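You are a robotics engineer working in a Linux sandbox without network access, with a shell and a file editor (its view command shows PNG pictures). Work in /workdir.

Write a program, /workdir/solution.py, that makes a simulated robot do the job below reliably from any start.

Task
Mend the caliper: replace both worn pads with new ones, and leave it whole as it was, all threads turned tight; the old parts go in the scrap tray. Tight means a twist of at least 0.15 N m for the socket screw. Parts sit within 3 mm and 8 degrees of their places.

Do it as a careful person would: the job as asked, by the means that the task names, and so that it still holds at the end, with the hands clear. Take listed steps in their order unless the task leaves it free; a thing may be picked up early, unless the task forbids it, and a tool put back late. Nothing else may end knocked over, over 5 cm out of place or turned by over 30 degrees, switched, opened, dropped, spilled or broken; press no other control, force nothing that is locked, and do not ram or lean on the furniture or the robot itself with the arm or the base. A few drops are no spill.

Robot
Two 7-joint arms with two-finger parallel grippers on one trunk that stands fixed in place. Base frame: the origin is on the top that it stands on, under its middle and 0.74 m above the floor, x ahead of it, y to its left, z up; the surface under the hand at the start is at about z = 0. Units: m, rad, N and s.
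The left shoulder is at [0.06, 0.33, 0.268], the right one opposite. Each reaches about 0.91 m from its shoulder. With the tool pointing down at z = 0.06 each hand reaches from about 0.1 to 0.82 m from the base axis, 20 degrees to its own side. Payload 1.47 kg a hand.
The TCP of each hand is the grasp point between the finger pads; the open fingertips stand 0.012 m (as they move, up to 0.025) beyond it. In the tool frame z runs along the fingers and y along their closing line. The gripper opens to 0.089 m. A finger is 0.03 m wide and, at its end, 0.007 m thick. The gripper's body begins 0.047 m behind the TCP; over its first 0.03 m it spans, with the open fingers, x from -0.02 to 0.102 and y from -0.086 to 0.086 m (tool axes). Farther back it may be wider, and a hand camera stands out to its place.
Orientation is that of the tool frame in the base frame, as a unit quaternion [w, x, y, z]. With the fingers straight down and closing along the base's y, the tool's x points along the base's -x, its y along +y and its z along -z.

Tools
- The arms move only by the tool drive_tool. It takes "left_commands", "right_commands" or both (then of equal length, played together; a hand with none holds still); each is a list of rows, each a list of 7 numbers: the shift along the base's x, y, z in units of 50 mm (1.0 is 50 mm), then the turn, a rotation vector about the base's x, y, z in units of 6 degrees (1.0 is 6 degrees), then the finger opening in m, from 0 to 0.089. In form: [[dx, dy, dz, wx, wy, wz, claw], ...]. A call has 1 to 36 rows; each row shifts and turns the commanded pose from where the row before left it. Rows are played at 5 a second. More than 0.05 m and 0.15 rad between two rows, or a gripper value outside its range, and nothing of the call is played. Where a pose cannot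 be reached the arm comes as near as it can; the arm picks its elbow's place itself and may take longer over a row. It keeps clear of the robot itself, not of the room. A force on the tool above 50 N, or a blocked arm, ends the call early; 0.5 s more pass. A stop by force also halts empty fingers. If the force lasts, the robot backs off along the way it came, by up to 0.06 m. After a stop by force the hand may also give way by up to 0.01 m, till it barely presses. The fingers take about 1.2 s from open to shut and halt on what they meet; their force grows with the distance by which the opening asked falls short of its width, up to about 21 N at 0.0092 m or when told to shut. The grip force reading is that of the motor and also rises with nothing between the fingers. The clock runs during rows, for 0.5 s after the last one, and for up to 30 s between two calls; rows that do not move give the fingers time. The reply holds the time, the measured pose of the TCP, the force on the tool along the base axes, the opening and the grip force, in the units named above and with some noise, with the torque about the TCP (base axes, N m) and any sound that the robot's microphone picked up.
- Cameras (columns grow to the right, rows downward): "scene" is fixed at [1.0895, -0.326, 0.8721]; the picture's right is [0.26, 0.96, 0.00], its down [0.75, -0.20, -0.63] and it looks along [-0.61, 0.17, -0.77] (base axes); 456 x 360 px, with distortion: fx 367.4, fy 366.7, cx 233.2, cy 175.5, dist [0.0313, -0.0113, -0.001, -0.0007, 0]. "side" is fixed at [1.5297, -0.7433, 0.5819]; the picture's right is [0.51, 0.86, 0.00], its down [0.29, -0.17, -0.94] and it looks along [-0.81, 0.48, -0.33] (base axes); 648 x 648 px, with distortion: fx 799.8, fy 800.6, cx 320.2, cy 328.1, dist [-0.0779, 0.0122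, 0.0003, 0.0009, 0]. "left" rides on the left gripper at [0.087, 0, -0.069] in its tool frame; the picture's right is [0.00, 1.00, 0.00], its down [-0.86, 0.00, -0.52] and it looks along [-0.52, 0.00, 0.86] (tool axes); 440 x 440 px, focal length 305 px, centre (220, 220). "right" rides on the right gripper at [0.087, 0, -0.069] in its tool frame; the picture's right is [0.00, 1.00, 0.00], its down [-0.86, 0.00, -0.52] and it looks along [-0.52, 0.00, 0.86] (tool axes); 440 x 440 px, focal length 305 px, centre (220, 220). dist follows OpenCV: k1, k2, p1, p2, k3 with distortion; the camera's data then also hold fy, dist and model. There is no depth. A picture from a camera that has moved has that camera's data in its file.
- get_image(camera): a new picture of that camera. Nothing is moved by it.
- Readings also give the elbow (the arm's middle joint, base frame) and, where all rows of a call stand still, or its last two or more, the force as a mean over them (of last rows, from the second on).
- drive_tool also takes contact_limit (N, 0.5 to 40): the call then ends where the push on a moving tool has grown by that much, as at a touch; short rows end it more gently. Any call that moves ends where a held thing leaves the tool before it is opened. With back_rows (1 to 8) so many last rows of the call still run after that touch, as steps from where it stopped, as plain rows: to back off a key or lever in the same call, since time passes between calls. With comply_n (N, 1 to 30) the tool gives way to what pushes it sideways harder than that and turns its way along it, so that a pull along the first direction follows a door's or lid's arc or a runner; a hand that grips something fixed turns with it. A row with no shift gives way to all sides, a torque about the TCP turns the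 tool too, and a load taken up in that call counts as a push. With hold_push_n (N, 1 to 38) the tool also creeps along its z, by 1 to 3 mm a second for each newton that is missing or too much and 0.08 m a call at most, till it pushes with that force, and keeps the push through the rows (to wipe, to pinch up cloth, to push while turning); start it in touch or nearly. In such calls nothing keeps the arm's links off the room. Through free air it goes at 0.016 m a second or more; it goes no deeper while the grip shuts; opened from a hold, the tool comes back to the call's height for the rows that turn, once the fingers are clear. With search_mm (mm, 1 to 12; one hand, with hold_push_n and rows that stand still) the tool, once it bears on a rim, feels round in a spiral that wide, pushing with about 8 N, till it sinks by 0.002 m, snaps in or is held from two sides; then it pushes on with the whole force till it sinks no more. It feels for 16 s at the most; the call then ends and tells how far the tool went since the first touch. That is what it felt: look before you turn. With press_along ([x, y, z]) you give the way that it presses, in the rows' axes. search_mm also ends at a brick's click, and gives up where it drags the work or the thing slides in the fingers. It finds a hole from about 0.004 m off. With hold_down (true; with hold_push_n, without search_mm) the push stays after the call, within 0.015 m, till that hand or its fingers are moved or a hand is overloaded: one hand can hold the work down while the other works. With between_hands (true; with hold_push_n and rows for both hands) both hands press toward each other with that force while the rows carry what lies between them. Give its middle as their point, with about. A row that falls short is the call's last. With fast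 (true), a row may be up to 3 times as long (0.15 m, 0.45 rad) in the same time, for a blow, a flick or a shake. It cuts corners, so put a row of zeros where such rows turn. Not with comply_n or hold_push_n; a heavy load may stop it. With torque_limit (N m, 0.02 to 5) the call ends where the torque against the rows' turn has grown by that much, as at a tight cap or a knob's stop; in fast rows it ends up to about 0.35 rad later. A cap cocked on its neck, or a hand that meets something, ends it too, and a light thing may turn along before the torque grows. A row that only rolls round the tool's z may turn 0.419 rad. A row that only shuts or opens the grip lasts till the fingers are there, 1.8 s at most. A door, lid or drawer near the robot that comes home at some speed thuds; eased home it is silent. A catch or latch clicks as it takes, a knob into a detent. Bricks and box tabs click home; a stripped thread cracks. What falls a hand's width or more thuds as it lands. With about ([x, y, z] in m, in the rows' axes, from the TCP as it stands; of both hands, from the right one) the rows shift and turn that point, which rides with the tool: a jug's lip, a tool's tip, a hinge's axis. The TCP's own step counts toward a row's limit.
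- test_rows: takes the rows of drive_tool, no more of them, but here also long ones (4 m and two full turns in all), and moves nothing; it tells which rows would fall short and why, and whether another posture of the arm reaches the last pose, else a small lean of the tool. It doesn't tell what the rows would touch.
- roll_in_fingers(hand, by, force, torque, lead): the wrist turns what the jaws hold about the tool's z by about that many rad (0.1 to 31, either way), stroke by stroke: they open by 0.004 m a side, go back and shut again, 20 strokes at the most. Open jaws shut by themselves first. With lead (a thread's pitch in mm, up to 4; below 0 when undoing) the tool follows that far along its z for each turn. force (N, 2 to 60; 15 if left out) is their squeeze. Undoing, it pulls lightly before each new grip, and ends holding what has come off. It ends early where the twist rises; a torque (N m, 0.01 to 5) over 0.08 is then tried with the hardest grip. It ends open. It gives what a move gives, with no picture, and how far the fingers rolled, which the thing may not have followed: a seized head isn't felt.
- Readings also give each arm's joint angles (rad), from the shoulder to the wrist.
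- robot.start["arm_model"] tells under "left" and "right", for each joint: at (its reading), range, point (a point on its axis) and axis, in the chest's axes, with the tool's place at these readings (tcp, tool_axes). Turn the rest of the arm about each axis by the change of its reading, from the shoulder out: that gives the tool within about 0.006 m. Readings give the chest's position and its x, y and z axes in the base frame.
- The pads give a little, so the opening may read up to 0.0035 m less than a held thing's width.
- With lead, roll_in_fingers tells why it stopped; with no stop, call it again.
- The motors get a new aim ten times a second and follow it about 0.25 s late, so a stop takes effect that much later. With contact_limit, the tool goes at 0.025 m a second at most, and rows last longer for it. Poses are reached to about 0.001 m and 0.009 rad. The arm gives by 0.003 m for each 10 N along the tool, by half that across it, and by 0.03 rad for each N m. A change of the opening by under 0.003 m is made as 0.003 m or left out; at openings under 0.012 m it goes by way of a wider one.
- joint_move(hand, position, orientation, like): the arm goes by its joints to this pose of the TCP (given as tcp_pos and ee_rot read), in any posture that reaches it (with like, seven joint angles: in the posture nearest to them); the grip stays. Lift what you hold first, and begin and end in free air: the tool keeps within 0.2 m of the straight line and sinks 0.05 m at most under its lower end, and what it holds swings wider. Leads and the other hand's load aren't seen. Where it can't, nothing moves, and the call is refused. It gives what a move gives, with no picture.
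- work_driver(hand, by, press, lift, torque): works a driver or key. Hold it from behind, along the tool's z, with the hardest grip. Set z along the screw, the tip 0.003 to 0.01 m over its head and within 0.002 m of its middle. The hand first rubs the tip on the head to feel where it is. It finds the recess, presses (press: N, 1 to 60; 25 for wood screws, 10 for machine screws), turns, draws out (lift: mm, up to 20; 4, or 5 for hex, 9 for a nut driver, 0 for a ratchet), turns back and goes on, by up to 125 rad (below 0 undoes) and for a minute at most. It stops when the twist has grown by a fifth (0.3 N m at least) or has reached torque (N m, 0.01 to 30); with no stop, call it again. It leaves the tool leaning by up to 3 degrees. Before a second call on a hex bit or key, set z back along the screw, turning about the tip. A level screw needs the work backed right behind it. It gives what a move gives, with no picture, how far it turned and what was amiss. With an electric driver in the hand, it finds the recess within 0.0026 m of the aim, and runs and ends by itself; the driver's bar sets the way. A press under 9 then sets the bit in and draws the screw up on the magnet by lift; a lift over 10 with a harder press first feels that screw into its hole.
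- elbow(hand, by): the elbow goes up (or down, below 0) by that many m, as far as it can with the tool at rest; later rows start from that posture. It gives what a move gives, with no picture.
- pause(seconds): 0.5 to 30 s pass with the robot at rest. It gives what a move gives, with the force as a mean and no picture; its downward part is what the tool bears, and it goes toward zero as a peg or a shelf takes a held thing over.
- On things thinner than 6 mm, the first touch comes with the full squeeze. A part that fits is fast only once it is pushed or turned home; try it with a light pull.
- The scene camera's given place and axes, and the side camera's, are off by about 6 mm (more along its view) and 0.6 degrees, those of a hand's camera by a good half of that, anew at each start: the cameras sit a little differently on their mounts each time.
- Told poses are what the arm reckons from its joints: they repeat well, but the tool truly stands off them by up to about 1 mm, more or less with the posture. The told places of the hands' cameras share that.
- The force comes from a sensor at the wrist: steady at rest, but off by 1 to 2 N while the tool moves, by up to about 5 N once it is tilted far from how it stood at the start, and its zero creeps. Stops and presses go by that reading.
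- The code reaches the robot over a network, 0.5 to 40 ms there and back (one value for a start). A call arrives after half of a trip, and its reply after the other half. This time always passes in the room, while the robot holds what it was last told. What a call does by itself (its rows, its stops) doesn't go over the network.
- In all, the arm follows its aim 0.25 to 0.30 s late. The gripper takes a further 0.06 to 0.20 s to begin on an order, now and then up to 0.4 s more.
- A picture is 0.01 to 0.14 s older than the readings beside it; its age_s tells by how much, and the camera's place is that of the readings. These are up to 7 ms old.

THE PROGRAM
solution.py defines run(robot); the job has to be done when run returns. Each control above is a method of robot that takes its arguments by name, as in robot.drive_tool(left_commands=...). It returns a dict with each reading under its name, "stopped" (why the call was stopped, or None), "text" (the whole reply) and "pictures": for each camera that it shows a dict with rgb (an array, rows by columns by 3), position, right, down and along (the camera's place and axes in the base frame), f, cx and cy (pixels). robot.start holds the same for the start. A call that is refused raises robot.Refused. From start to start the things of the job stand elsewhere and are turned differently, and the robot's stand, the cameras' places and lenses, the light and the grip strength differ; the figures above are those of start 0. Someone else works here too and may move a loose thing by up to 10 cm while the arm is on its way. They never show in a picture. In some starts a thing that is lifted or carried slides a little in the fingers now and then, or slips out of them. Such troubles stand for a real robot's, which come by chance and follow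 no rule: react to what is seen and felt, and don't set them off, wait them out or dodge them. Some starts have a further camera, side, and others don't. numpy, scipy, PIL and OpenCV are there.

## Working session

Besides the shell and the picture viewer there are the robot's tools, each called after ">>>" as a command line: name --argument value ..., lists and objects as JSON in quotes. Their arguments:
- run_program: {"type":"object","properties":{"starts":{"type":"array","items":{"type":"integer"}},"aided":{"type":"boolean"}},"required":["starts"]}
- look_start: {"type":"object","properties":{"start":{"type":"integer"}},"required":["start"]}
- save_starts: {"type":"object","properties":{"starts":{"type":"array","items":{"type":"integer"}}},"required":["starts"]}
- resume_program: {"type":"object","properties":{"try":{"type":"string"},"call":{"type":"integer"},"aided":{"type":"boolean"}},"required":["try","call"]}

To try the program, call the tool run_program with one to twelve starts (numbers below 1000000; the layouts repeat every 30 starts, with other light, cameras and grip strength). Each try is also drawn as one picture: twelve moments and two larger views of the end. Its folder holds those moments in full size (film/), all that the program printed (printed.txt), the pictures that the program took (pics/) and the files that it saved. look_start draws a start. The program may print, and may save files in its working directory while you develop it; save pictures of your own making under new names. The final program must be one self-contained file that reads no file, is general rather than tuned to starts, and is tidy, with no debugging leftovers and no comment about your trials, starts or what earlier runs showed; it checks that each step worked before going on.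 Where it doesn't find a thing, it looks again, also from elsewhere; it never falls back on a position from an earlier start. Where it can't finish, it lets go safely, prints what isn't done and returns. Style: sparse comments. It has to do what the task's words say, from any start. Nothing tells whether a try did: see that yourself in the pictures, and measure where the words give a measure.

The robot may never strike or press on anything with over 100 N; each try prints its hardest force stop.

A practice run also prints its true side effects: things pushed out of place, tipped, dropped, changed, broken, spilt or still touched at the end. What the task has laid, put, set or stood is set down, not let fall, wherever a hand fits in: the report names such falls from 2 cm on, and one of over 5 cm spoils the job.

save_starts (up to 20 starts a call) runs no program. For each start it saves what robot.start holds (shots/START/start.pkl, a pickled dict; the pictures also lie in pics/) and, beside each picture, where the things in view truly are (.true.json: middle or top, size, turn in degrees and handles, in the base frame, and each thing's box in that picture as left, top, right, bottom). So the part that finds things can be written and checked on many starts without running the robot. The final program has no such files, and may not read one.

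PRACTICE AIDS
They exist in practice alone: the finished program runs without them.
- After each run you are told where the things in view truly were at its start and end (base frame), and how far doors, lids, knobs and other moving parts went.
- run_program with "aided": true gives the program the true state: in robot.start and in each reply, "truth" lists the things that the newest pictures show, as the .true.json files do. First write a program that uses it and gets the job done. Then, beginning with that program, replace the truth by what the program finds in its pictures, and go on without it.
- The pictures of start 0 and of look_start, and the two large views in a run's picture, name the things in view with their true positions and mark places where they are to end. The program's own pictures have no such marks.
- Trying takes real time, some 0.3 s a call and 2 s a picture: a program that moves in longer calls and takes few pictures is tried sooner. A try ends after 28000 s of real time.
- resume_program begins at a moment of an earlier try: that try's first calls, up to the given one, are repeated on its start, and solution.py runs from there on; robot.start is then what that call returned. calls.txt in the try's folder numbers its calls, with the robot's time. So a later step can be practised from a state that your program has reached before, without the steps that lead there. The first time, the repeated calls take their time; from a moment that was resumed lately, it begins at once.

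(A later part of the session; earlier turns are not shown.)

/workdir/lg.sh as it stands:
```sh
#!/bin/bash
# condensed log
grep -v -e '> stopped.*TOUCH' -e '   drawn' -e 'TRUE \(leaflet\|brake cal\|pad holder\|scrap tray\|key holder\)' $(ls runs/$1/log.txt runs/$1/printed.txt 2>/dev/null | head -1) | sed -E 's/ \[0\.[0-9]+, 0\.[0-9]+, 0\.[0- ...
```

View /workdir/runs/065_start201/film.png

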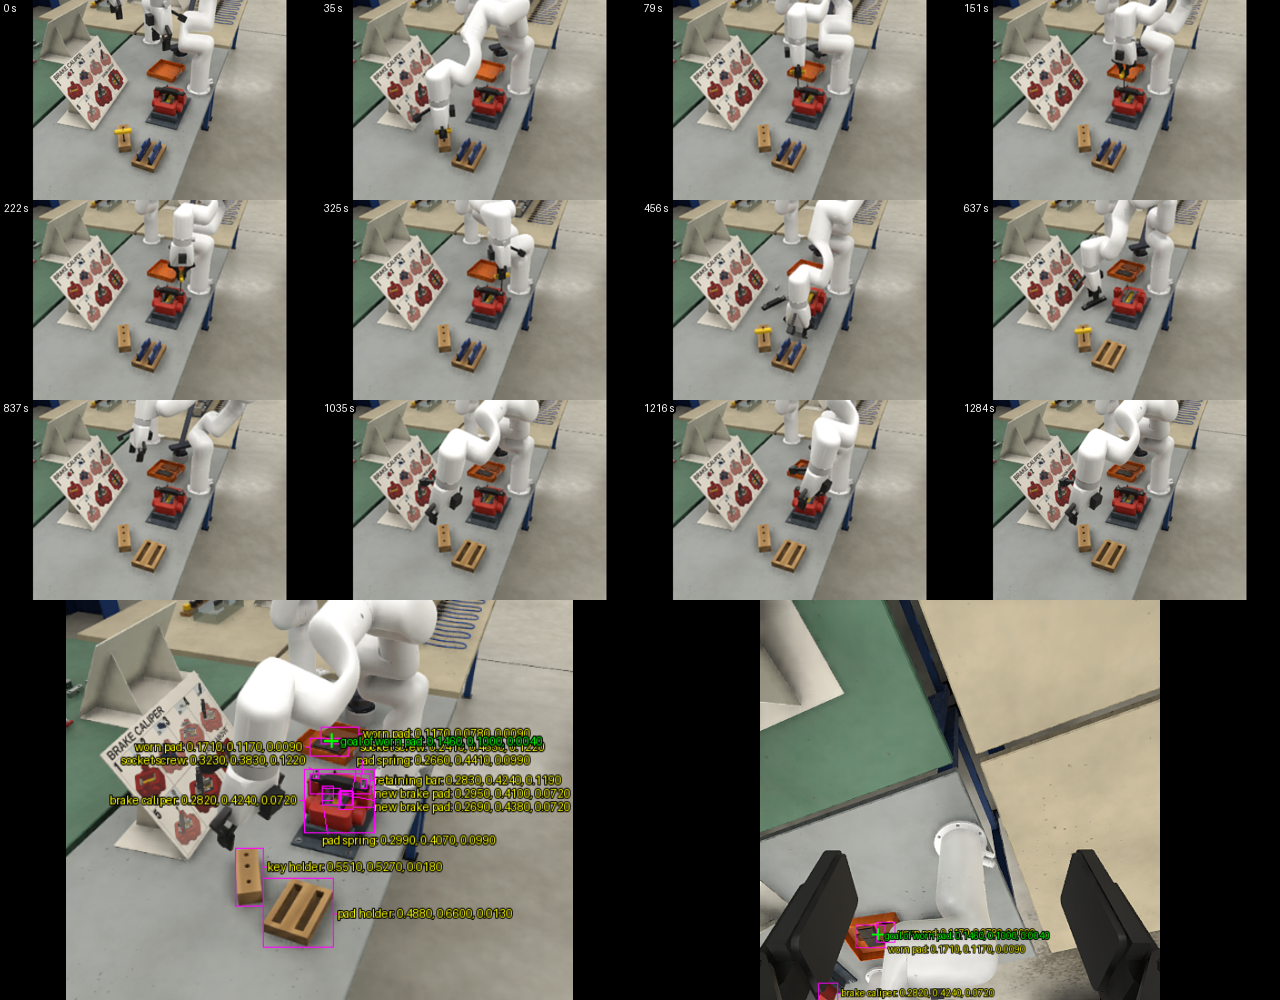

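```bash
cd /workdir && cat src/60_handling.py
```

```text
# ---------------------------------------------------------------- picking and placing

Grip = namedtuple('Grip', 'tool point width claw cost')
HOVER, NEAR = 0.09, 0.032
IN_PLACE = spread_of(1.5, 1.5, 0.4, 0.1, 0.1, 0.7)
FUMBLES = np.array([(0, 0, 0), (0, 0, 0), (1, 0, 0), (-1, 0, 0), (0, 1, 0), (0, -1, 0),
                    (1, 1, 0), (-1, -1, 0), (1, -1, 0), (-1, 1, 0)]) * 1.2 * MM


def grips(height, closing, width, depth, leans, cost=0.0):
    """Grips round a point on a part's z, closing along its 'x' or 'y', leaning about the closing line."""
    found = []
    for flip, lean in itertools.product((0, np.pi), sorted({s * rad(a) for a in leans for s in (-1, 1)})):
        tip = (depth - 4 * abs(np.sin(lean))) * MM
        tool = (flat(0, 0, flip + (closing == 'x') * np.pi / 2, height * MM) @ DOWN @ spin(Y * lean)
                @ pose((0.0108 * np.sin(lean), 0, tip - tip_at(width * MM))))
        found.append(Grip(tool, Z * height * MM, width * MM, (width + 9) * MM, cost + abs(lean) + 2 * lean ** 2))
    return found


PAD_GRIPS = grips(61, 'x', 30, 6.5, (0, 10, 20, 30, 45)) + grips(62, 'y', 5, 6.5, (0, 8, 15, 23, 32, 42), 0.6)
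GRIPS = {
    BAR: grips(13, 'x', 24, 8, (0, 10, 20)),
    SPRING: grips(11, 'x', 35, 7, (0, 10, 20, 45)) + grips(12, 'y', 10.5, 6.5, (0, 10), 0.6),
    WORN_PAD: PAD_GRIPS,
    NEW_PAD: PAD_GRIPS,
    # leaning one way, the handle hides the shaft from the camera
    KEY: [grip._replace(cost=grip.cost + (grip.tool[2, 0] > 0.1)) for grip in grips(85, 'y', 18, 21, (0, 10, 20))],
    SCREW: grips(4, 'x', 13, 3, (0, 10, 20)) + grips(4, 'y', 13, 3, (0, 10, 20)),
}


def over(T, height):
    """The tool pose T drawn back upward, square to its closing line."""
    way = Z - T[:3, 1] * T[2, 1]
    return pose(way / norm(way) * height) @ T


def grip_balls(grip):
    return np.vstack([hand_balls(grip.claw), hand_balls(grip.width + MM)])


def from_above(tools, grip):
    """For which of the tool poses the hand points downward and is clear of the bench."""
    balls, ups = grip_balls(grip), np.asarray(tools)[..., 2, :]
    return (ups[..., 2] < -0.4) & ((ups[..., :3] @ balls[:, :3].T - balls[:, 3]).min(-1) > -ups[..., 3])


class Handler(Bench):
    """Takes parts and sets them down, looking before each touch."""

    def locate(self, thing, view):
        """Finds a thing again in a fresh picture, and looks further if it has been moved. True if it had been."""
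        before = thing.pose
        if thing.name == 'caliper':
            T, share = sight(thing.shape, before, view, IN_PLACE, self.boxes(thing))
            trace('locate caliper', share, gap_between(before, T))
            if share > 0.4:
                self.shift(thing, T)
            return False
        carried = [t for t in self.things.values() if t.base is thing and t.shape is not WORN_PAD]
        shape, others = thing.shape, self.boxes(thing, *carried)
        for part in carried:
            shape = shape.joined(part.shape, inv(before) @ part.pose)
        T, share = sight(shape, before, view, STANDING, others)
        trace('locate', thing.name, share, gap_between(before, T))
        views = [view]
        while share < 0.55:
            turns = np.arange(-40, 41, 8) if len(views) < 4 else np.arange(0, 360, 8)
            _, T = search(shape, yawed(before, turns), views[-2:], 0.125, others)
            T, share = refine(shape, T, views[-1:], STANDING, others)
            trace('searched', thing.name, share, gap_between(before, T))
            if share < 0.55:
                self.rise(0.2)
                view = self.look(before[:3, 3], 0.33, views) if len(views) < 4 else None
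                if view is None and thing.shape in GRIPS:
                    self.lose(thing, 'is not where it was')
                if view is None:
                    raise Trouble(f'the {thing.name} is not to be found')
                views.append(view)
                shape = thing.shape if len(views) > 2 else shape
        for twin in self.things.values():
            if twin is not thing and twin.shape is thing.shape and norm((twin.pose - T)[:3, 3]) < 0.01:
                twin.pose = before
        self.shift(thing, T)
        moved = gap_between(before, T)
        return norm(moved[:3]) > 0.025 or norm(moved[3:]) > 0.2

    def reaches(self, T, grip):
        """How awkward it is to come down to the tool pose T with this grip; None if that can't be done."""
        low = self.arm.posture(T) if from_above(T, grip) else None
        high = None if low is None else self.arm.posture(over(T, HOVER), low)
        if high is None:
            return None
        hands = np.vstack([balls_at(over(T, h), grip_balls(grip)) for h in (0, 0.008, 0.02, 0.045, HOVER)])
        if self.gap(hands, np.vstack([self.arm.link_balls(joints)[1] for joints in (low, high)])) < 0:
            return None
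        both = np.array([low, high])
        strains = [0.95 - both[:, 3].min(), 2 * (both[:, 3].max() - 2.75), np.abs(both[:, 4]).max() - 1,
                   -0.6 - both[:, 5].min(), -1.5 * (T[2, 0] + 0.2)]
        return 0.05 * low[6] ** 2 + np.maximum(strains, 0).sum()

    def plan(self, part, places, choice):
        """The best grip that suits the part where it is and at one of the places (cost, pose), with that place."""
        start, best, patience = part.pose, (np.inf, None, None), 200
        poses, pairs = np.reshape([T for _, T in places], (-1, 4, 4)), []
        for grip in choice:
            effort = 0 if part is self.held else self.reaches(start @ grip.tool, grip)
            if effort is not None:
                pairs += [(grip.cost + effort + cost + 0.5 * max(T[2] @ grip.tool[:, 2] - grip.tool[2, 2], 0), grip, T)
                          for cost, T in itertools.compress(places, from_above(poses @ grip.tool, grip))]
        for cost, grip, T in sorted(pairs, key=lambda pair: pair[0]):
            patience -= best[1] is not None
            if cost >= best[0] or not patience:
                break
            part.pose = T
            effort = self.reaches(T @ grip.tool, grip)
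            if effort is not None and cost + effort < best[0]:
                best = cost + effort, grip, T
        part.pose = start
        return best[1:]

    def inspect(self, part, view):
        """Finds a part in a fresh picture. True if it is not where it was thought to be."""
        if part.base is None:
            return self.locate(part, view)
        if self.locate(part.root(), view):
            return True
        T, share = sight(part.shape, part.pose, view, spread_of(1.2, 1.2, 0.5, 1, 0.5, 1), self.boxes(part))
        trace('inspect', part.name, share, gap_between(part.pose, T))
        if share < 0.3:
            self.lose(part, 'is not in its place')
        if share > 0.45:
            part.pose = T
        return False

    def take(self, part, places, choice=None):
        """Picks a part up with a grip that suits one of the places, and gives that place."""
        arm, choice = self.arm, GRIPS[part.shape] if choice is None else choice
        for _ in range(5):
            grip, place = self.plan(part, places(), choice)
            if grip is None:
                raise Trouble(f'no grip suits the {part.name}')
            trace('take', part.name, grip.width, np.round(grip.tool[:3, 2], 2), place[:3, 3])
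            self.travel(over(part.pose @ grip.tool, HOVER), grip.claw)
            for height in (HOVER,) if part.root().name == 'caliper' else (HOVER, NEAR):
                T = part.pose @ grip.tool
                if height < HOVER:
                    self.approach(over(T, height), over(T, HOVER), grip.claw)
                if self.inspect(part, arm.view()):
                    break
            else:
                if self.pinch(part.pose @ grip.tool, grip):
                    self.lift(part, grip)
                    return place
                choice = [other._replace(cost=other.cost + 0.6 * (other is grip)) for other in choice]
            self.rise(T[2, 3] + HOVER)
        self.lose(part, 'could not be gripped')

    def pinch(self, T, grip):
        """Comes down to the tool pose T and shuts the fingers. True if they then stand at the grip's width."""
        arm = self.arm
        self.approach(over(T, NEAR), over(T, HOVER), grip.claw)
        arm.settle(over(T, NEAR), Z * 0.02, 0.6 * MM)
        there = arm.move(T, 0.004, contact_limit=7)
        if not there and norm(gap_between(arm.pose, T)[:3]) < 1.8 * MM:
            there = arm.move(over(arm.pose, MM))
        if there and arm.grip(0) and -0.004 < arm.opening - grip.width < 0.002:
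            return True
        trace('missed', arm.stopped, arm.opening, gap_between(arm.pose, T), arm.force)
        arm.grip(grip.claw)
        arm.move(over(T, NEAR))
        return False

    def lift(self, part, grip):
        arm = self.arm
        seen = inv(arm.pose) @ part.pose
        slide = gap_between(inv(grip.tool), seen)
        self.held, self.hold, self.grasp = part, nudged(inv(grip.tool), slide * [1, 0, 1, 0, 1, 0]), grip
        trace('gripped', arm.opening, slide, arm.force)
        if part.shape is KEY and 0.85 < part.pose[2, 2] < 0.997:
            key = arm.aim @ self.hold
            arm.move(nudged(key, np.r_[Z * MM, np.cross(key[:3, 2], Z)]) @ inv(self.hold), 0.003, contact_limit=8)
        start = arm.aim
        if not arm.move(raised(start, 0.028), 0.004, contact_limit=12):
            trace('lift stopped', arm.stopped, arm.force)
            self.check_hold()
            arm.move(start, 0.004, contact_limit=12)
            self.release(part.base)
            raise Stuck(f'the {part.name} does not come free')
        part.base = None
        arm.move(raised(start, HOVER if part.shape in (WORN_PAD, NEW_PAD) else 0.052), 0.021)
        self.check_move()

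    def gauge(self, view):
        """Looks whether the part has slid in the fingers, and if so how it lies now. True if it has swung far."""
        arm, part, point = self.arm, self.held, self.grasp.point
        T = arm.pose @ self.hold
        across = arm.pose[:3, 1]
        along = np.cross(across, Z) / norm(np.cross(across, Z))
        axes = pose(at(T, point), np.c_[along, across, np.cross(along, across)])
        fitted, share = refine(part.shape, T, [view], spread_of(0.4, 0.3, 1.5, 0.4, 1, 0.4), axes=axes)
        to_beat = share + 0.08
        slides = np.vstack([grid(along, Z, 0.0075, 0.75 * MM) + (across * y - Z * z) * MM
                            for y in (0, -0.6, 0.6) for z in (3, 18)[:1 + (part.shape is KEY)]])
        for swing, colours in itertools.product(sorted({*range(-7, 8), *range(-80, 81, 4)}, key=abs), (True, False)):
            if share > (0.78 if abs(swing) < 16 else 0.72):
                break
            start = axes @ spin(Y * rad(swing)) @ inv(axes) @ T
            _, slid = scan(part.shape, [start], slides, [view], blur=0.5 * MM, colours=colours)
            slid, better = refine(part.shape, slid, [view], spread_of(1.5, 0.5, 1.5, 0.7, 2, 0.7), axes=axes)
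            if better > to_beat + abs(swing) / 1000:
                trace('gauge wide', swing, share, better, gap_between(T, slid))
                fitted, share, to_beat = slid, better, better + 0.03
        swung = norm(gap_between(T, fitted)[3:]) > 0.09
        change = gap_between(inv(axes) @ T, inv(axes) @ fitted)
        trace('gauge', part.name, share, change, arm.opening)
        doubt = spread_of(1.5, 1.5, 1.5, 1.5, 1.2, 1.5) * (0.6 if part.shape is KEY else 1)
        if share > 0.4 and (np.abs(change) > doubt).any():
            trace('SLID')
            self.hold = inv(arm.pose) @ fitted
        return share > 0.4 and swung

    def tool_for(self, target):
        """The tool pose that brings the held part to target, if the arm has room there."""
        T = target @ inv(self.hold)
        joints = self.arm.posture(T, roll=2.9)
        if joints is None or self.room([joints], self.arm.opening) < -0.002:
            raise Trouble(f'there is no room to set the {self.held.name} down as it is held')
        return T

    def lower(self, target, entry):
        """Brings the held part down to target by feel, from entry above it. Gives how far short it stopped."""
        arm = self.arm
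        T = self.tool_for(target)
        self.approach(raised(T, entry), raised(T, entry + 0.012))
        arm.settle(raised(T, entry), self.hold[:3, 3], 0.45 * MM)
        if self.held.shape is BAR and target[2, 3] > 0.1:
            # the loose screws tug at the bar as they find their holes, so it passes that height briskly
            arm.move(raised(T, 0.0035))
        marks = [(entry - 0.012, 0.0015), (0.006, 0.004), (-0.004, 0.001)] if entry > 0.025 else [(-0.004, 0.001)]
        steps, last = [], arm.aim
        for height, step in marks:
            steps += arm.leg(last, raised(T, height), step)
            last = raised(T, height)
        arm.play(steps, contact_limit=5)
        self.check_hold()
        short = (arm.pose @ self.hold)[2, 3] - target[2, 3]
        trace('lowered', self.held.name, short, arm.stopped, arm.force, gap_between(target, arm.pose @ self.hold))
        return short

    def release(self, base):
        arm, part = self.arm, self.held
        part.pose, part.base, self.held = arm.pose @ self.hold, base, None
        arm.grip(self.grasp.claw)
        arm.play(arm.leg(arm.aim, over(arm.aim, 0.02), 0.01) + arm.leg(over(arm.aim, 0.02), over(arm.aim, HOVER)))
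        self.check_move()
        if base and base.shape is CALIPER:
            self.inspect(part, arm.view())

    def put(self, base, place, entry, slack):
        """Sets the held part down at a place in base's frame, or on the bench if there is no base."""
        arm, part = self.arm, self.held
        part.seats[1:] = [(base, place)] if base else part.seats[1:]
        for attempt, offset in enumerate(FUMBLES * (2 if part.shape is KEY else 1)):
            for _ in range(3):
                self.travel(raised(self.tool_for(base.pose @ place if base else place), entry + 0.012))
                view = arm.view()
                swung = self.gauge(view)
                if base and base.shape is TRAY:
                    place, swung = pose(place[:3, 3], (inv(base.pose) @ arm.pose @ self.hold)[:3, :3]), False
                if not swung and not (base and self.locate(base, view)):
                    break
            target = (base.pose @ place if base else place) @ pose(offset)
            short = self.lower(target, entry)
            if short < slack and (not base or part.shape is BAR):
                self.hold = inv(arm.pose) @ raised(arm.pose @ self.hold, -short)
            if short < slack and (part.shape is not KEY or not base or attempt > 2 or not self.locate(base, arm.view())):
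                return self.release(base)
            self.rise((target @ inv(self.hold))[2, 3] + entry + 0.012, 0.01)
        raise Trouble(f'the {part.name} does not go into its place')
```

```bash
cd /workdir && ./lg.sh 065_start210 200 | awk -F'[][ ]' '$2>=232 && $2<=275' | head -40; echo; ./lg.sh 065_start207 200 | awk -F'[][ ]' '($2>=238 && $2<=256) || ($2>=412 && $2<=430)' | head -60
```

```text
[232 441s] locate tray 0.9211 [-0.3 0.3 -0.1 0.2 0.4 -0.1]
[232 441s] STATE 7
[232 441s] ===== 7 scrap worn pad 2
[232 441s] take worn pad 2 0.03 [ 0. 0. -1.] [0.2047 0.0312 0.0065]
[232 441s] travel False 2
[234 444s] locate caliper 0.9326 [ 0.4 0. 0.1 0.2 -0.3 -0.3]
[234 444s] inspect worn pad 2 0.7679 [ -0.7 -0.7 0. -13.4 11.6 2.2]
[235 445s] settle [-0.5324 0.3248 -0.062 ]
[238 450s] gripped 0.03 [ 0.1 0.9 -0. -3.7 1.4 0.1] [ 0.08 -0.87 -0.08]
[241 454s] travel True 16
[242 456s] <drive_tool> stopped in row 9 (right hand): the held thing left the tool; the comma
[242 456s] TROUBLE the worn pad 2 has slipped out of the fingers
[244 461s] travel False 2
[246 462s] travel False 2
[248 465s] travel False 2
[250 468s] spot worn pad 2 [(0.0, 0.0), (0.85, 0.56), (0.55, 0.23), (0.23, 0.15), (0.38, 0.28)]
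[250 468s] travel False 1
[252 476s] travel False 2
[254 479s] travel False 2
[256 482s] spot worn pad 2 [(0.0, 0.0), (0.88, 0.58), (0.05, 0.0)]
[256 482s] hunt worn pad 2 0.8793 0.5822 caliper [ 0.5518 -0.1555 0.0721] [[0.71, -0.71, -0.01], [0.71, 0.7, 0.03], [-0.02, -0.03, 1.0]]
[256 482s] travel False 2
[258 489s] travel False 2
[260 491s] travel False 2
[262 494s] spot worn pad 2 [(0.0, 0.0), (0.83, 0.52), (0.52, 0.12), (0.27, 0.19), (0.77, 0.48), (0.46, 0.21), (1.03, 0.66), (0.92, 0.71), (1.2, 0.84)]
[262 494s] travel False 2
[264 502s] travel False 2
[266 504s] travel False 2
[268 509s] spot worn pad 2 [(0.0, 0.0), (0.05, 0.0), (0.55, 0.11), (0.48, 0.18), (0.55, 0.26), (0.37, 0.14), (0.52, 0.22), (0.94, 0.55), (1.17, 0.83)]
[268 509s] hunt worn pad 2 1.1742 0.8272 None [0.2619 0.0382 0.0155] [[-0.11, -0.99, 0.01], [0.21, -0.03, -0.98], [0.97, -0.11, 0.21]]
[268 509s] STATE 8
[268 509s] ===== 8 fit new pad 1
[268 509s] take new pad 1 0.03 [ 0. 0. -1.] [ 0.583 -0.1237 0.0382]
[268 509s] travel False 2
[271 518s] locate rack 0.9112 [-0.2 -0.5 -0. 0.8 -0.4 1.4]
[271 518s] inspect new pad 1 0.887 [ 0.2 0.1 0. 3.1 -5.2 0.1]
[273 520s] locate rack 0.8792 [ 0.3 0.3 0.6 1.1 -1. 0.1]
[273 520s] inspect new pad 1 0.8515 [ 0.1 0. -0. 1.6 -2.6 -1. ]
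[275 524s] gripped 0.03 [ 0.2 -0.4 1. 1.4 1.5 -1.4] [-0.38 -0.25 0.02]

[238 461s] <drive_tool> stopped in row 8 (right hand): the torque grew by the amount asked; th
[238 461s] stroke [ 0.3451 -0.7517 7.0545] [ 0.1 -0.1 -0.4] [ 0.1 -0.02 -0.33] [-0.03 2.215] stopped in row 8 (right hand): the torque grew by the amount asked; th
[239 462s] eased [ 0.07 0.03 -0.01]
[240 464s] travel True 16
[245 476s] gauge key 0.7368 [ 0.1 -0. -0.1 -0.5 6. -0.4] 0.0177
[245 476s] locate caliper 0.8397 [-0. 0.1 -0.4 -0. 0.2 1.5]
[247 481s] felt 0.0002 [-0.79 -0.62 3.19] -0.6
[249 484s] felt 0.0081 [-0.71 -0.87 3.2 ] -0.4
[250 486s] TROUBLE the bar does not come free
[251 488s] travel True 16
[254 493s] gauge wide 0 0.5769 0.7692 [-1.1 -0.9 0.9 0.2 -1. -1.5]
[254 493s] gauge wide -1 0.7692 0.8026 [-0.6 -0.3 2.6 -2.7 2.4 0.7]
[254 493s] gauge key 0.8026 [ 0.6 -0.3 2.6 -0.2 -3.6 0.7] 0.0177
[254 493s] SLID
[254 493s] locate holder 0.886 [-0. -0.5 0.2 -1.5 0.4 -1.2]
[256 498s] lowered key 0.0014 T [ 0. -0.6 0.8] [-0.5 0.1 1.4 0.7 2.6 2.4]
[412 760s] locate tray 0.8933 [-0.5 1.1 0.3 0. 0.1 0.7]
[412 760s] STATE 7
[412 760s] ===== 7 scrap worn pad 2
[412 760s] take worn pad 2 0.03 [-0. -0.17 -0.98] [0.2272 0.0061 0.0067]
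[412 760s] travel False 2
[414 764s] locate caliper 0.832 [-0.1 0. -0.8 1.2 -0.6 -0.1]
[414 764s] inspect worn pad 2 0.8532 [ 0. -0.5 0.1 -11.7 5.3 2.8]
[417 769s] gripped 0.0299 [ 0. 0.3 0.3 -0.5 -0.1 1.9] [ 0.24 -0.29 -0.35]
[419 772s] travel True 16
[420 777s] <drive_tool> right hand out of reach, approached as far as the arm can: row 15 (row 15: the arm would meet the other arm; short by 0.015 m and 0.087 rad)
[422 781s] TROUBLE the arm fell short of its place
[423 783s] travel True 16
[426 791s] gauge worn pad 2 0.6637 [-0.8 -0.3 0.9 -6.5 2.4 -2.6] 0.0299
[426 791s] locate tray 0.898 [ 0.8 -0.2 -0.2 -0.6 -0.5 -1.7]
[428 798s] lowered worn pad 2 -0.0027 None [ 0.8 -0.6 -1.7] [-0.3 0.6 -2.7 4.6 -1.4 2.5]
[430 800s] STATE 8
[430 800s] ===== 8 fit new pad 1
[430 800s] take new pad 1 0.03 [-0. -0.17 -0.98] [ 0.5115 -0.1234 0.0375]
[430 800s] travel False 2
```

```bash
cd /workdir && ./lg.sh 065_start207 170 | awk -F'[][ ]' '($2>=60 && $2<=400)' | grep -v -e settle -e drawn -e poised -e 'travel' -e 'locate' | head -150
```

```text
[61 113s] stroke [0.4122 0.4681 5.7214] [ 0.3 -0.4 5.7] [-0.12 0.08 -0.03] [ 0.494 -2.52 ] None
[62 114s] BINDS True [-0.2 0.3 -0.3] [-0.06 -0.03 0. ] -0.002
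[66 127s] stroke [0.5046 0.4903 6.8212] [ 0.5 -0.4 4.3] [-0.08 -0.04 -0.02] [ 0.497 -2.522] None
[67 128s] BINDS True [-0.2 0.4 -0.6] [-0.08 -0.03 -0.01] -0.0018
[71 142s] stroke [0.3566 0.7834 7.2209] [-0.5 -0.1 4.6] [-0.03 -0.03 -0.02] [ 0.499 -2.52 ] None
[76 149s] gauge key 0.7632 [ 0. -0. 0.2 -1. -0.1 -1.4] 0.0177
[78 154s] felt -0.0003 [-0.99 -0.37 3.02] -0.2
[80 158s] felt 0.0079 [-0.61 0.14 3.18] -0.2
[81 160s] BINDS True [-0.4 0.2 -0.5] [-0.03 -0.05 0. ] -0.0016
[82 160s] STATE 1
[82 160s] ===== 1 undo screw 2
[87 173s] gauge wide 0 0.5696 0.7625 [-0.4 -0.1 -4.1 0.2 1.1 1.2]
[87 173s] gauge wide -1 0.7625 0.8077 [-1.1 -1. -1.8 3.2 -2.3 2.2]
[87 173s] gauge key 0.8077 [-1.4 0.2 -1.8 0.3 -3.9 2.2] 0.0177
[87 173s] SLID
[89 177s] felt 0.0018 [-1.06 -0.17 3.37] -0.4
[91 181s] felt 0.0005 [-0.18 -0.13 1.37] 0.0
[92 183s] felt 0.0005 [-0.89 -0.69 4.8 ] 0.0
[95 189s] stroke [-0.8026 0.9376 0.476 ] [-3.3 -0.8 6.9] [-0.05 0.24 0. ] [-0.279 -2.58 ] None
[98 197s] stroke [-0.8196 0.75 1.3751] [-2.7 -0.1 6.3] [-0.05 0.31 -0.03] [-0.155 -2.597] None
[101 206s] stroke [-0.5061 0.8258 2.276 ] [-2.1 -0.7 5.6] [-0.1 0.16 -0.01] [-0.086 -2.609] None
[102 207s] BINDS True [ 0.2 0. -0.7] [0. 0.05 0.01] -0.0016
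[105 215s] stroke [-0.8185 0.8538 3.475 ] [-2. 0.5 5.7] [ 0.03 0.14 -0.01] [-0.04 -2.611] None
[108 224s] stroke [-0.719 0.8898 4.5692] [-2.1 0.4 5.4] [ 0.01 0.2 -0.02] [-0.016 -2.611] None
[109 225s] BINDS True [-0.5 0.1 -0.9] [-0.02 -0.03 -0.01] -0.0015
[113 238s] stroke [-1.2988 0.8815 8.7797] [-3.6 0.1 4.7] [-0.01 0.28 -0.02] [-0.003 -2.608] None
[118 251s] gauge key 0.716 [-0.4 -0.3 -4.5 -0.6 1.9 1.9] 0.0179
[118 251s] SLID
[121 257s] felt 0.0019 [-1.36 -0.61 3.56] -0.5
[123 261s] felt 0.0061 [-0.93 -0.37 2.88] -0.6
[128 273s] stroke [-1.0722 0.8626 9.4695] [-3.2 0. 5.7] [ 0.04 0.32 -0.03] [-0.311 -2.56 ] None
[132 286s] stroke [-0.5598 0.6324 10.0594] [-1. -0.2 3.8] [-0.01 0.19 -0.02] [-0.183 -2.576] None
[136 293s] <drive_tool> stopped in row 7 (right hand): the torque grew by the amount asked; th
[136 293s] stroke [ 0.1416 -0.181 10.1497] [ 0.3 -0.6 -0.3] [ 0.08 0. -0.11] [0.216 2.339] stopped in row 7 (right hand): the torque grew by the amount asked; th
[137 294s] eased [-0.01 0.1 0. ]
[143 307s] gauge wide 0 0.4348 0.8427 [ 1.8 -0.7 -7.7 -3.1 -7.9 -6. ]
[143 307s] gauge key 0.8427 [ 1.9 -0.3 -7.7 -1.7 -8.3 -6. ] 0.0179
[143 307s] SLID
[147 314s] gauge key 0.7978 [ 0.3 0.1 0.7 -0.7 -6.4 0.7] 0.0179
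[152 323s] lowered key -0.0009 T [0.3 0. 0.4] [ 0.9 -0.2 -0.9 -2.1 3.1 3.6]
[155 325s] take key 0.018 [ 0. 0. -1.] [ 0.6003 -0.4201 0.0049]
[157 327s] inspect key 0.784 [-0.7 -0.3 0.6 -1.8 7.1 6.9]
[159 328s] inspect key 0.8182 [ 1. 0. -0.1 0.6 -11.3 -1.4]
[161 332s] gripped 0.0177 [ 0.7 -0.2 0.4 3. -3.9 -2.8] [ 0.39 -0.3 0.12]
[167 341s] gauge wide 0 0.3924 0.8025 [-0.1 -0. -8.3 -1.5 -3.4 -1.6]
[167 341s] gauge key 0.8025 [-0.1 -0. -8.3 -0.9 -3.6 -1.6] 0.0179
[167 341s] SLID
[169 345s] felt 0.0002 [-0.29 -0.72 3.1 ] -0.5
[171 349s] felt 0.008 [-1.27 -0.65 3.41] -0.6
[172 351s] STATE 2
[172 351s] ===== 2 put the key down
[175 356s] gauge key 0.8161 [ 0.5 -0.3 -1.4 -2.3 -0.3 1. ] 0.0179
[175 356s] SLID
[177 362s] lowered key 0.0 T [-0.5 -0.1 0.3] [ 0.1 -0.2 0. 0.7 1.3 1.9]
[180 365s] STATE 3
[180 365s] ===== 3 take off the bar
[180 365s] take bar 0.024 [ 0. 0. -1.] [ 0.4144 -0.2812 0. ]
[183 368s] inspect bar 0.8958 [ 0.4 0.2 0.5 -2. -8. -0.8]
[186 372s] gripped 0.0239 [-0.2 0.2 -0.3 2.6 0.3 0.1] [ 1. -0.12 0.08]
[187 374s] lift stopped Tc [-0.2 -0.1 -3.5]
[191 377s] inspect bar 0.8889 [ 0.1 0.2 -0.5 6. -1.4 -1.3]
[191 377s] take key 0.018 [ 0. 0. -1.] [ 0.5998 -0.4203 0.0062]
[194 381s] inspect key 0.808 [-1.4 -0.7 -0.5 14.2 -1.9 4.7]
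[196 382s] inspect key 0.7909 [ 1.5 0.6 -0.4 6.9 -16.8 0. ]
[199 386s] gripped 0.0179 [-0.4 -0.3 -0.1 1.7 -2.1 4.4] [ 0.05 -0.05 0.27]
[204 397s] gauge wide -1 0.7632 0.8553 [-1.3 -2. 2. -6. 1.8 2.2]
[204 397s] gauge key 0.8553 [-2.4 -0. 2. -1.9 5.9 2.2] 0.0177
[204 397s] SLID
[207 402s] felt 0.0011 [-0.51 -0.49 2.98] -0.7
[209 406s] felt 0.0078 [-0.86 -0.63 3.38] -0.7
[212 410s] <drive_tool> stopped in row 7 (right hand): the torque grew by the amount asked; th
[212 410s] stroke [ 0.0248 -0.4307 7.24 ] [-0.6 0.5 0.3] [-0.02 0.07 -0.24] [-0.016 2.374] stopped in row 7 (right hand): the torque grew by the amount asked; th
[213 411s] eased [ 0.02 0.02 -0.01]
[219 425s] gauge key 0.7895 [ 0.5 -0.1 -0.1 2.3 3.8 0.6] 0.0177
[221 429s] felt 0.0002 [-0.43 -0.4 2.99] -0.8
[223 433s] felt 0.008 [-0.4 -0.61 3.31] -0.8
[224 435s] BINDS True [ 0.3 -0.1 -1.3] [ 0.01 0.06 -0.01] -0.0021
[230 448s] gauge key 0.8026 [0.3 0.2 0.4 2.2 4.6 0.7] 0.0177
[232 452s] felt -0.0003 [-0.59 -0.65 2.78] -0.8
[234 456s] felt 0.0079 [-0.98 -0.75 3.33] -0.8
[235 457s] BINDS True [ 0.1 -0.2 -0.9] [ 0.04 0.01 -0.01] -0.0018
[238 461s] <drive_tool> stopped in row 8 (right hand): the torque grew by the amount asked; th
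[238 461s] stroke [ 0.3451 -0.7517 7.0545] [ 0.1 -0.1 -0.4] [ 0.1 -0.02 -0.33] [-0.03 2.215] stopped in row 8 (right hand): the torque grew by the amount asked; th
[239 462s] eased [ 0.07 0.03 -0.01]
[245 476s] gauge key 0.7368 [ 0.1 -0. -0.1 -0.5 6. -0.4] 0.0177
[247 481s] felt 0.0002 [-0.79 -0.62 3.19] -0.6
[249 484s] felt 0.0081 [-0.71 -0.87 3.2 ] -0.4
[250 486s] TROUBLE the bar does not come free
[254 493s] gauge wide 0 0.5769 0.7692 [-1.1 -0.9 0.9 0.2 -1. -1.5]
[254 493s] gauge wide -1 0.7692 0.8026 [-0.6 -0.3 2.6 -2.7 2.4 0.7]
[254 493s] gauge key 0.8026 [ 0.6 -0.3 2.6 -0.2 -3.6 0.7] 0.0177
[254 493s] SLID
[256 498s] lowered key 0.0014 T [ 0. -0.6 0.8] [-0.5 0.1 1.4 0.7 2.6 2.4]
[259 501s] take bar 0.024 [ 0. 0. -1.] [ 0.4141 -0.2811 0. ]
[262 504s] inspect bar 0.8611 [ 0.2 -0. 0.2 -3.2 -2.6 1.2]
[265 509s] gripped 0.0239 [ 0.3 0.3 0.2 -3.5 -2.6 -3.9] [ 0.04 -0.19 -0.08]
[266 510s] lift stopped Tc [ 0.3 -0.2 -3.7]
[270 514s] inspect bar 0.837 [ 0.2 -0.1 -0.3 2.9 1.5 -3.1]
[270 514s] take key 0.018 [ 0. 0. -1.] [ 0.5991 -0.4203 0.0077]
[273 519s] inspect key 0.76 [ 2.4 3.4 -0.9 2.6 1.2 3.2]
[275 520s] inspect key 0.7723 [ 1.8 2.2 -0.4 -1.1 0.9 1.5]
[278 525s] gripped 0.0177 [ 0.2 -0.1 -0.2 -1.4 4.1 0.3] [ 0.37 -0.34 0.09]
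[283 535s] gauge key 0.8378 [ 4.1 0.3 -1.6 0.1 -48.6 -1.1] 0.0179
[283 535s] SLID
[286 541s] felt 0.0019 [-0.6 -1.09 3.28] -0.8
[288 545s] felt 0.0081 [-1.22 -0.96 3.62] -0.7
[289 546s] BINDS True [ 0. -0.5 -0.6] [ 0.08 0.02 -0.03] -0.0019
[293 550s] <drive_tool> stopped in row 7 (right hand): the torque grew by the amount asked; th
[293 550s] stroke [-0.5578 -0.9608 7.4313] [-1. -0.7 0. ] [ 0.14 0.09 -0.32] [-0.037 2.384] stopped in row 7 (right hand): the torque grew by the amount asked; th
[294 551s] eased [ 0.02 0.21 -0.03]
[295 552s] BINDS False [ 0.1 -0.1 -0.6] [ 0.02 0.04 -0.01] -0.0202
[302 567s] gauge key 0.7237 [ 0.9 -0.4 1.8 0.7 -2.5 1.4] 0.0177
[302 567s] SLID
[304 572s] felt 0.0004 [-1.09 -1.11 3.19] -0.8
[306 576s] felt 0.008 [-0.83 -0.94 3.44] -0.6
[312 590s] gauge key 0.75 [-0. 0.2 -0.5 -0.2 2.9 -1.5] 0.0177
[314 595s] felt 0.0001 [-0.99 -1.05 3.28] -0.6
[316 598s] felt 0.0077 [-0.54 -0.76 3.3 ] -0.5
[321 610s] stroke [0.7252 0.348 7.6725] [-0.9 -1.3 3.9] [ 0.05 0.22 -0.02] [-0.319 -2.641] None
[326 617s] gauge key 0.7237 [ 0. -0.2 -0.1 -2.6 2.6 -0.7] 0.0177
[328 622s] felt 0.0003 [-0.23 -0.66 3.18] -0.6
[330 626s] felt 0.008 [-0.78 -0.24 3.24] -0.5
[331 628s] TROUBLE the bar does not come free
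[335 637s] gauge key 0.8421 [ 0.6 -0.2 1.1 -2.7 -0.4 -0.2] 0.0177
[335 637s] SLID
[341 647s] lowered key 0.0009 T [-0.1 -0.6 -0.3] [0.2 0.7 0.9 2.6 5.1 2.4]
[344 650s] take bar 0.024 [ 0. 0. -1.] [ 0.4144 -0.2813 0. ]
[347 654s] inspect bar 0.8815 [-0.2 -0.1 -0.2 -0.1 4.6 0.8]
[351 660s] gripped 0.0239 [ 1. -0.8 0.3 -1.8 -0.7 -0.4] [ 0.01 -0.12 0.19]
[357 669s] gauge bar 0.7532 [-0. 0.4 -0.6 -1.3 -2.4 -0.8] 0.0239
[360 676s] lowered bar 0.0014 T [ 0. -0.4 -3. ] [ 0.8 -0.1 1.4 -3.2 2. 2.6]
[362 679s] STATE 4
[362 679s] ===== 4 take off spring 1
[362 679s] take spring 1 0.035 [ 0. 0. -1.] [ 0.634 -0.301 0.0004]
[365 682s] inspect spring 1 0.914 [ 0.3 0.2 0.2 -6.2 4.9 -0.3]
[368 687s] gripped 0.0357 [ 0.2 -0.1 -0.3 0.1 -3.9 1.5] [ 0.26 -0.46 -0.25]
[374 696s] gauge wide 0 0.5 0.7174 [ 0. -0.3 -0.7 -10.8 -38.4 -7.1]
[374 696s] gauge wide 1 0.7174 0.8043 [ 0.1 -0.3 -0.8 -11.8 -48.4 -5.6]
[374 696s] gauge spring 1 0.8043 [-0.2 0.3 -0.8 -0.5 49.8 -5.6] 0.0357
[374 696s] SLID
[376 702s] lowered spring 1 -0.0007 T [-0.1 -0.8 -0.1] [ 0.5 0.2 -0.7 0.9 0.2 5. ]
[378 705s] STATE 5
[378 705s] ===== 5 take off spring 2
[378 705s] take spring 2 0.035 [ 0. 0. -1.] [ 0.3142 -0.1411 0.0004]
[380 708s] inspect spring 2 0.7935 [ 0.5 0.4 0.3 -3.9 0.2 0.4]
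[383 713s] gripped 0.0357 [-0.1 -0.2 -0.2 -0.7 0.6 2.9] [ 0.5 -0.41 -0.21]
[390 723s] gauge wide -1 0.6957 0.7826 [ -0.2 -0.1 -0.9 -37.9 40.8 1.4]
[390 723s] gauge spring 2 0.7826 [ 0.2 -0.1 -0.9 -2.4 -55.6 1.6] 0.0357
[390 723s] SLID
[392 729s] lowered spring 2 -0.0 T [-0.3 -0.8 0.3] [ 0.2 -0.1 -0. -1.6 1.1 -1. ]
```

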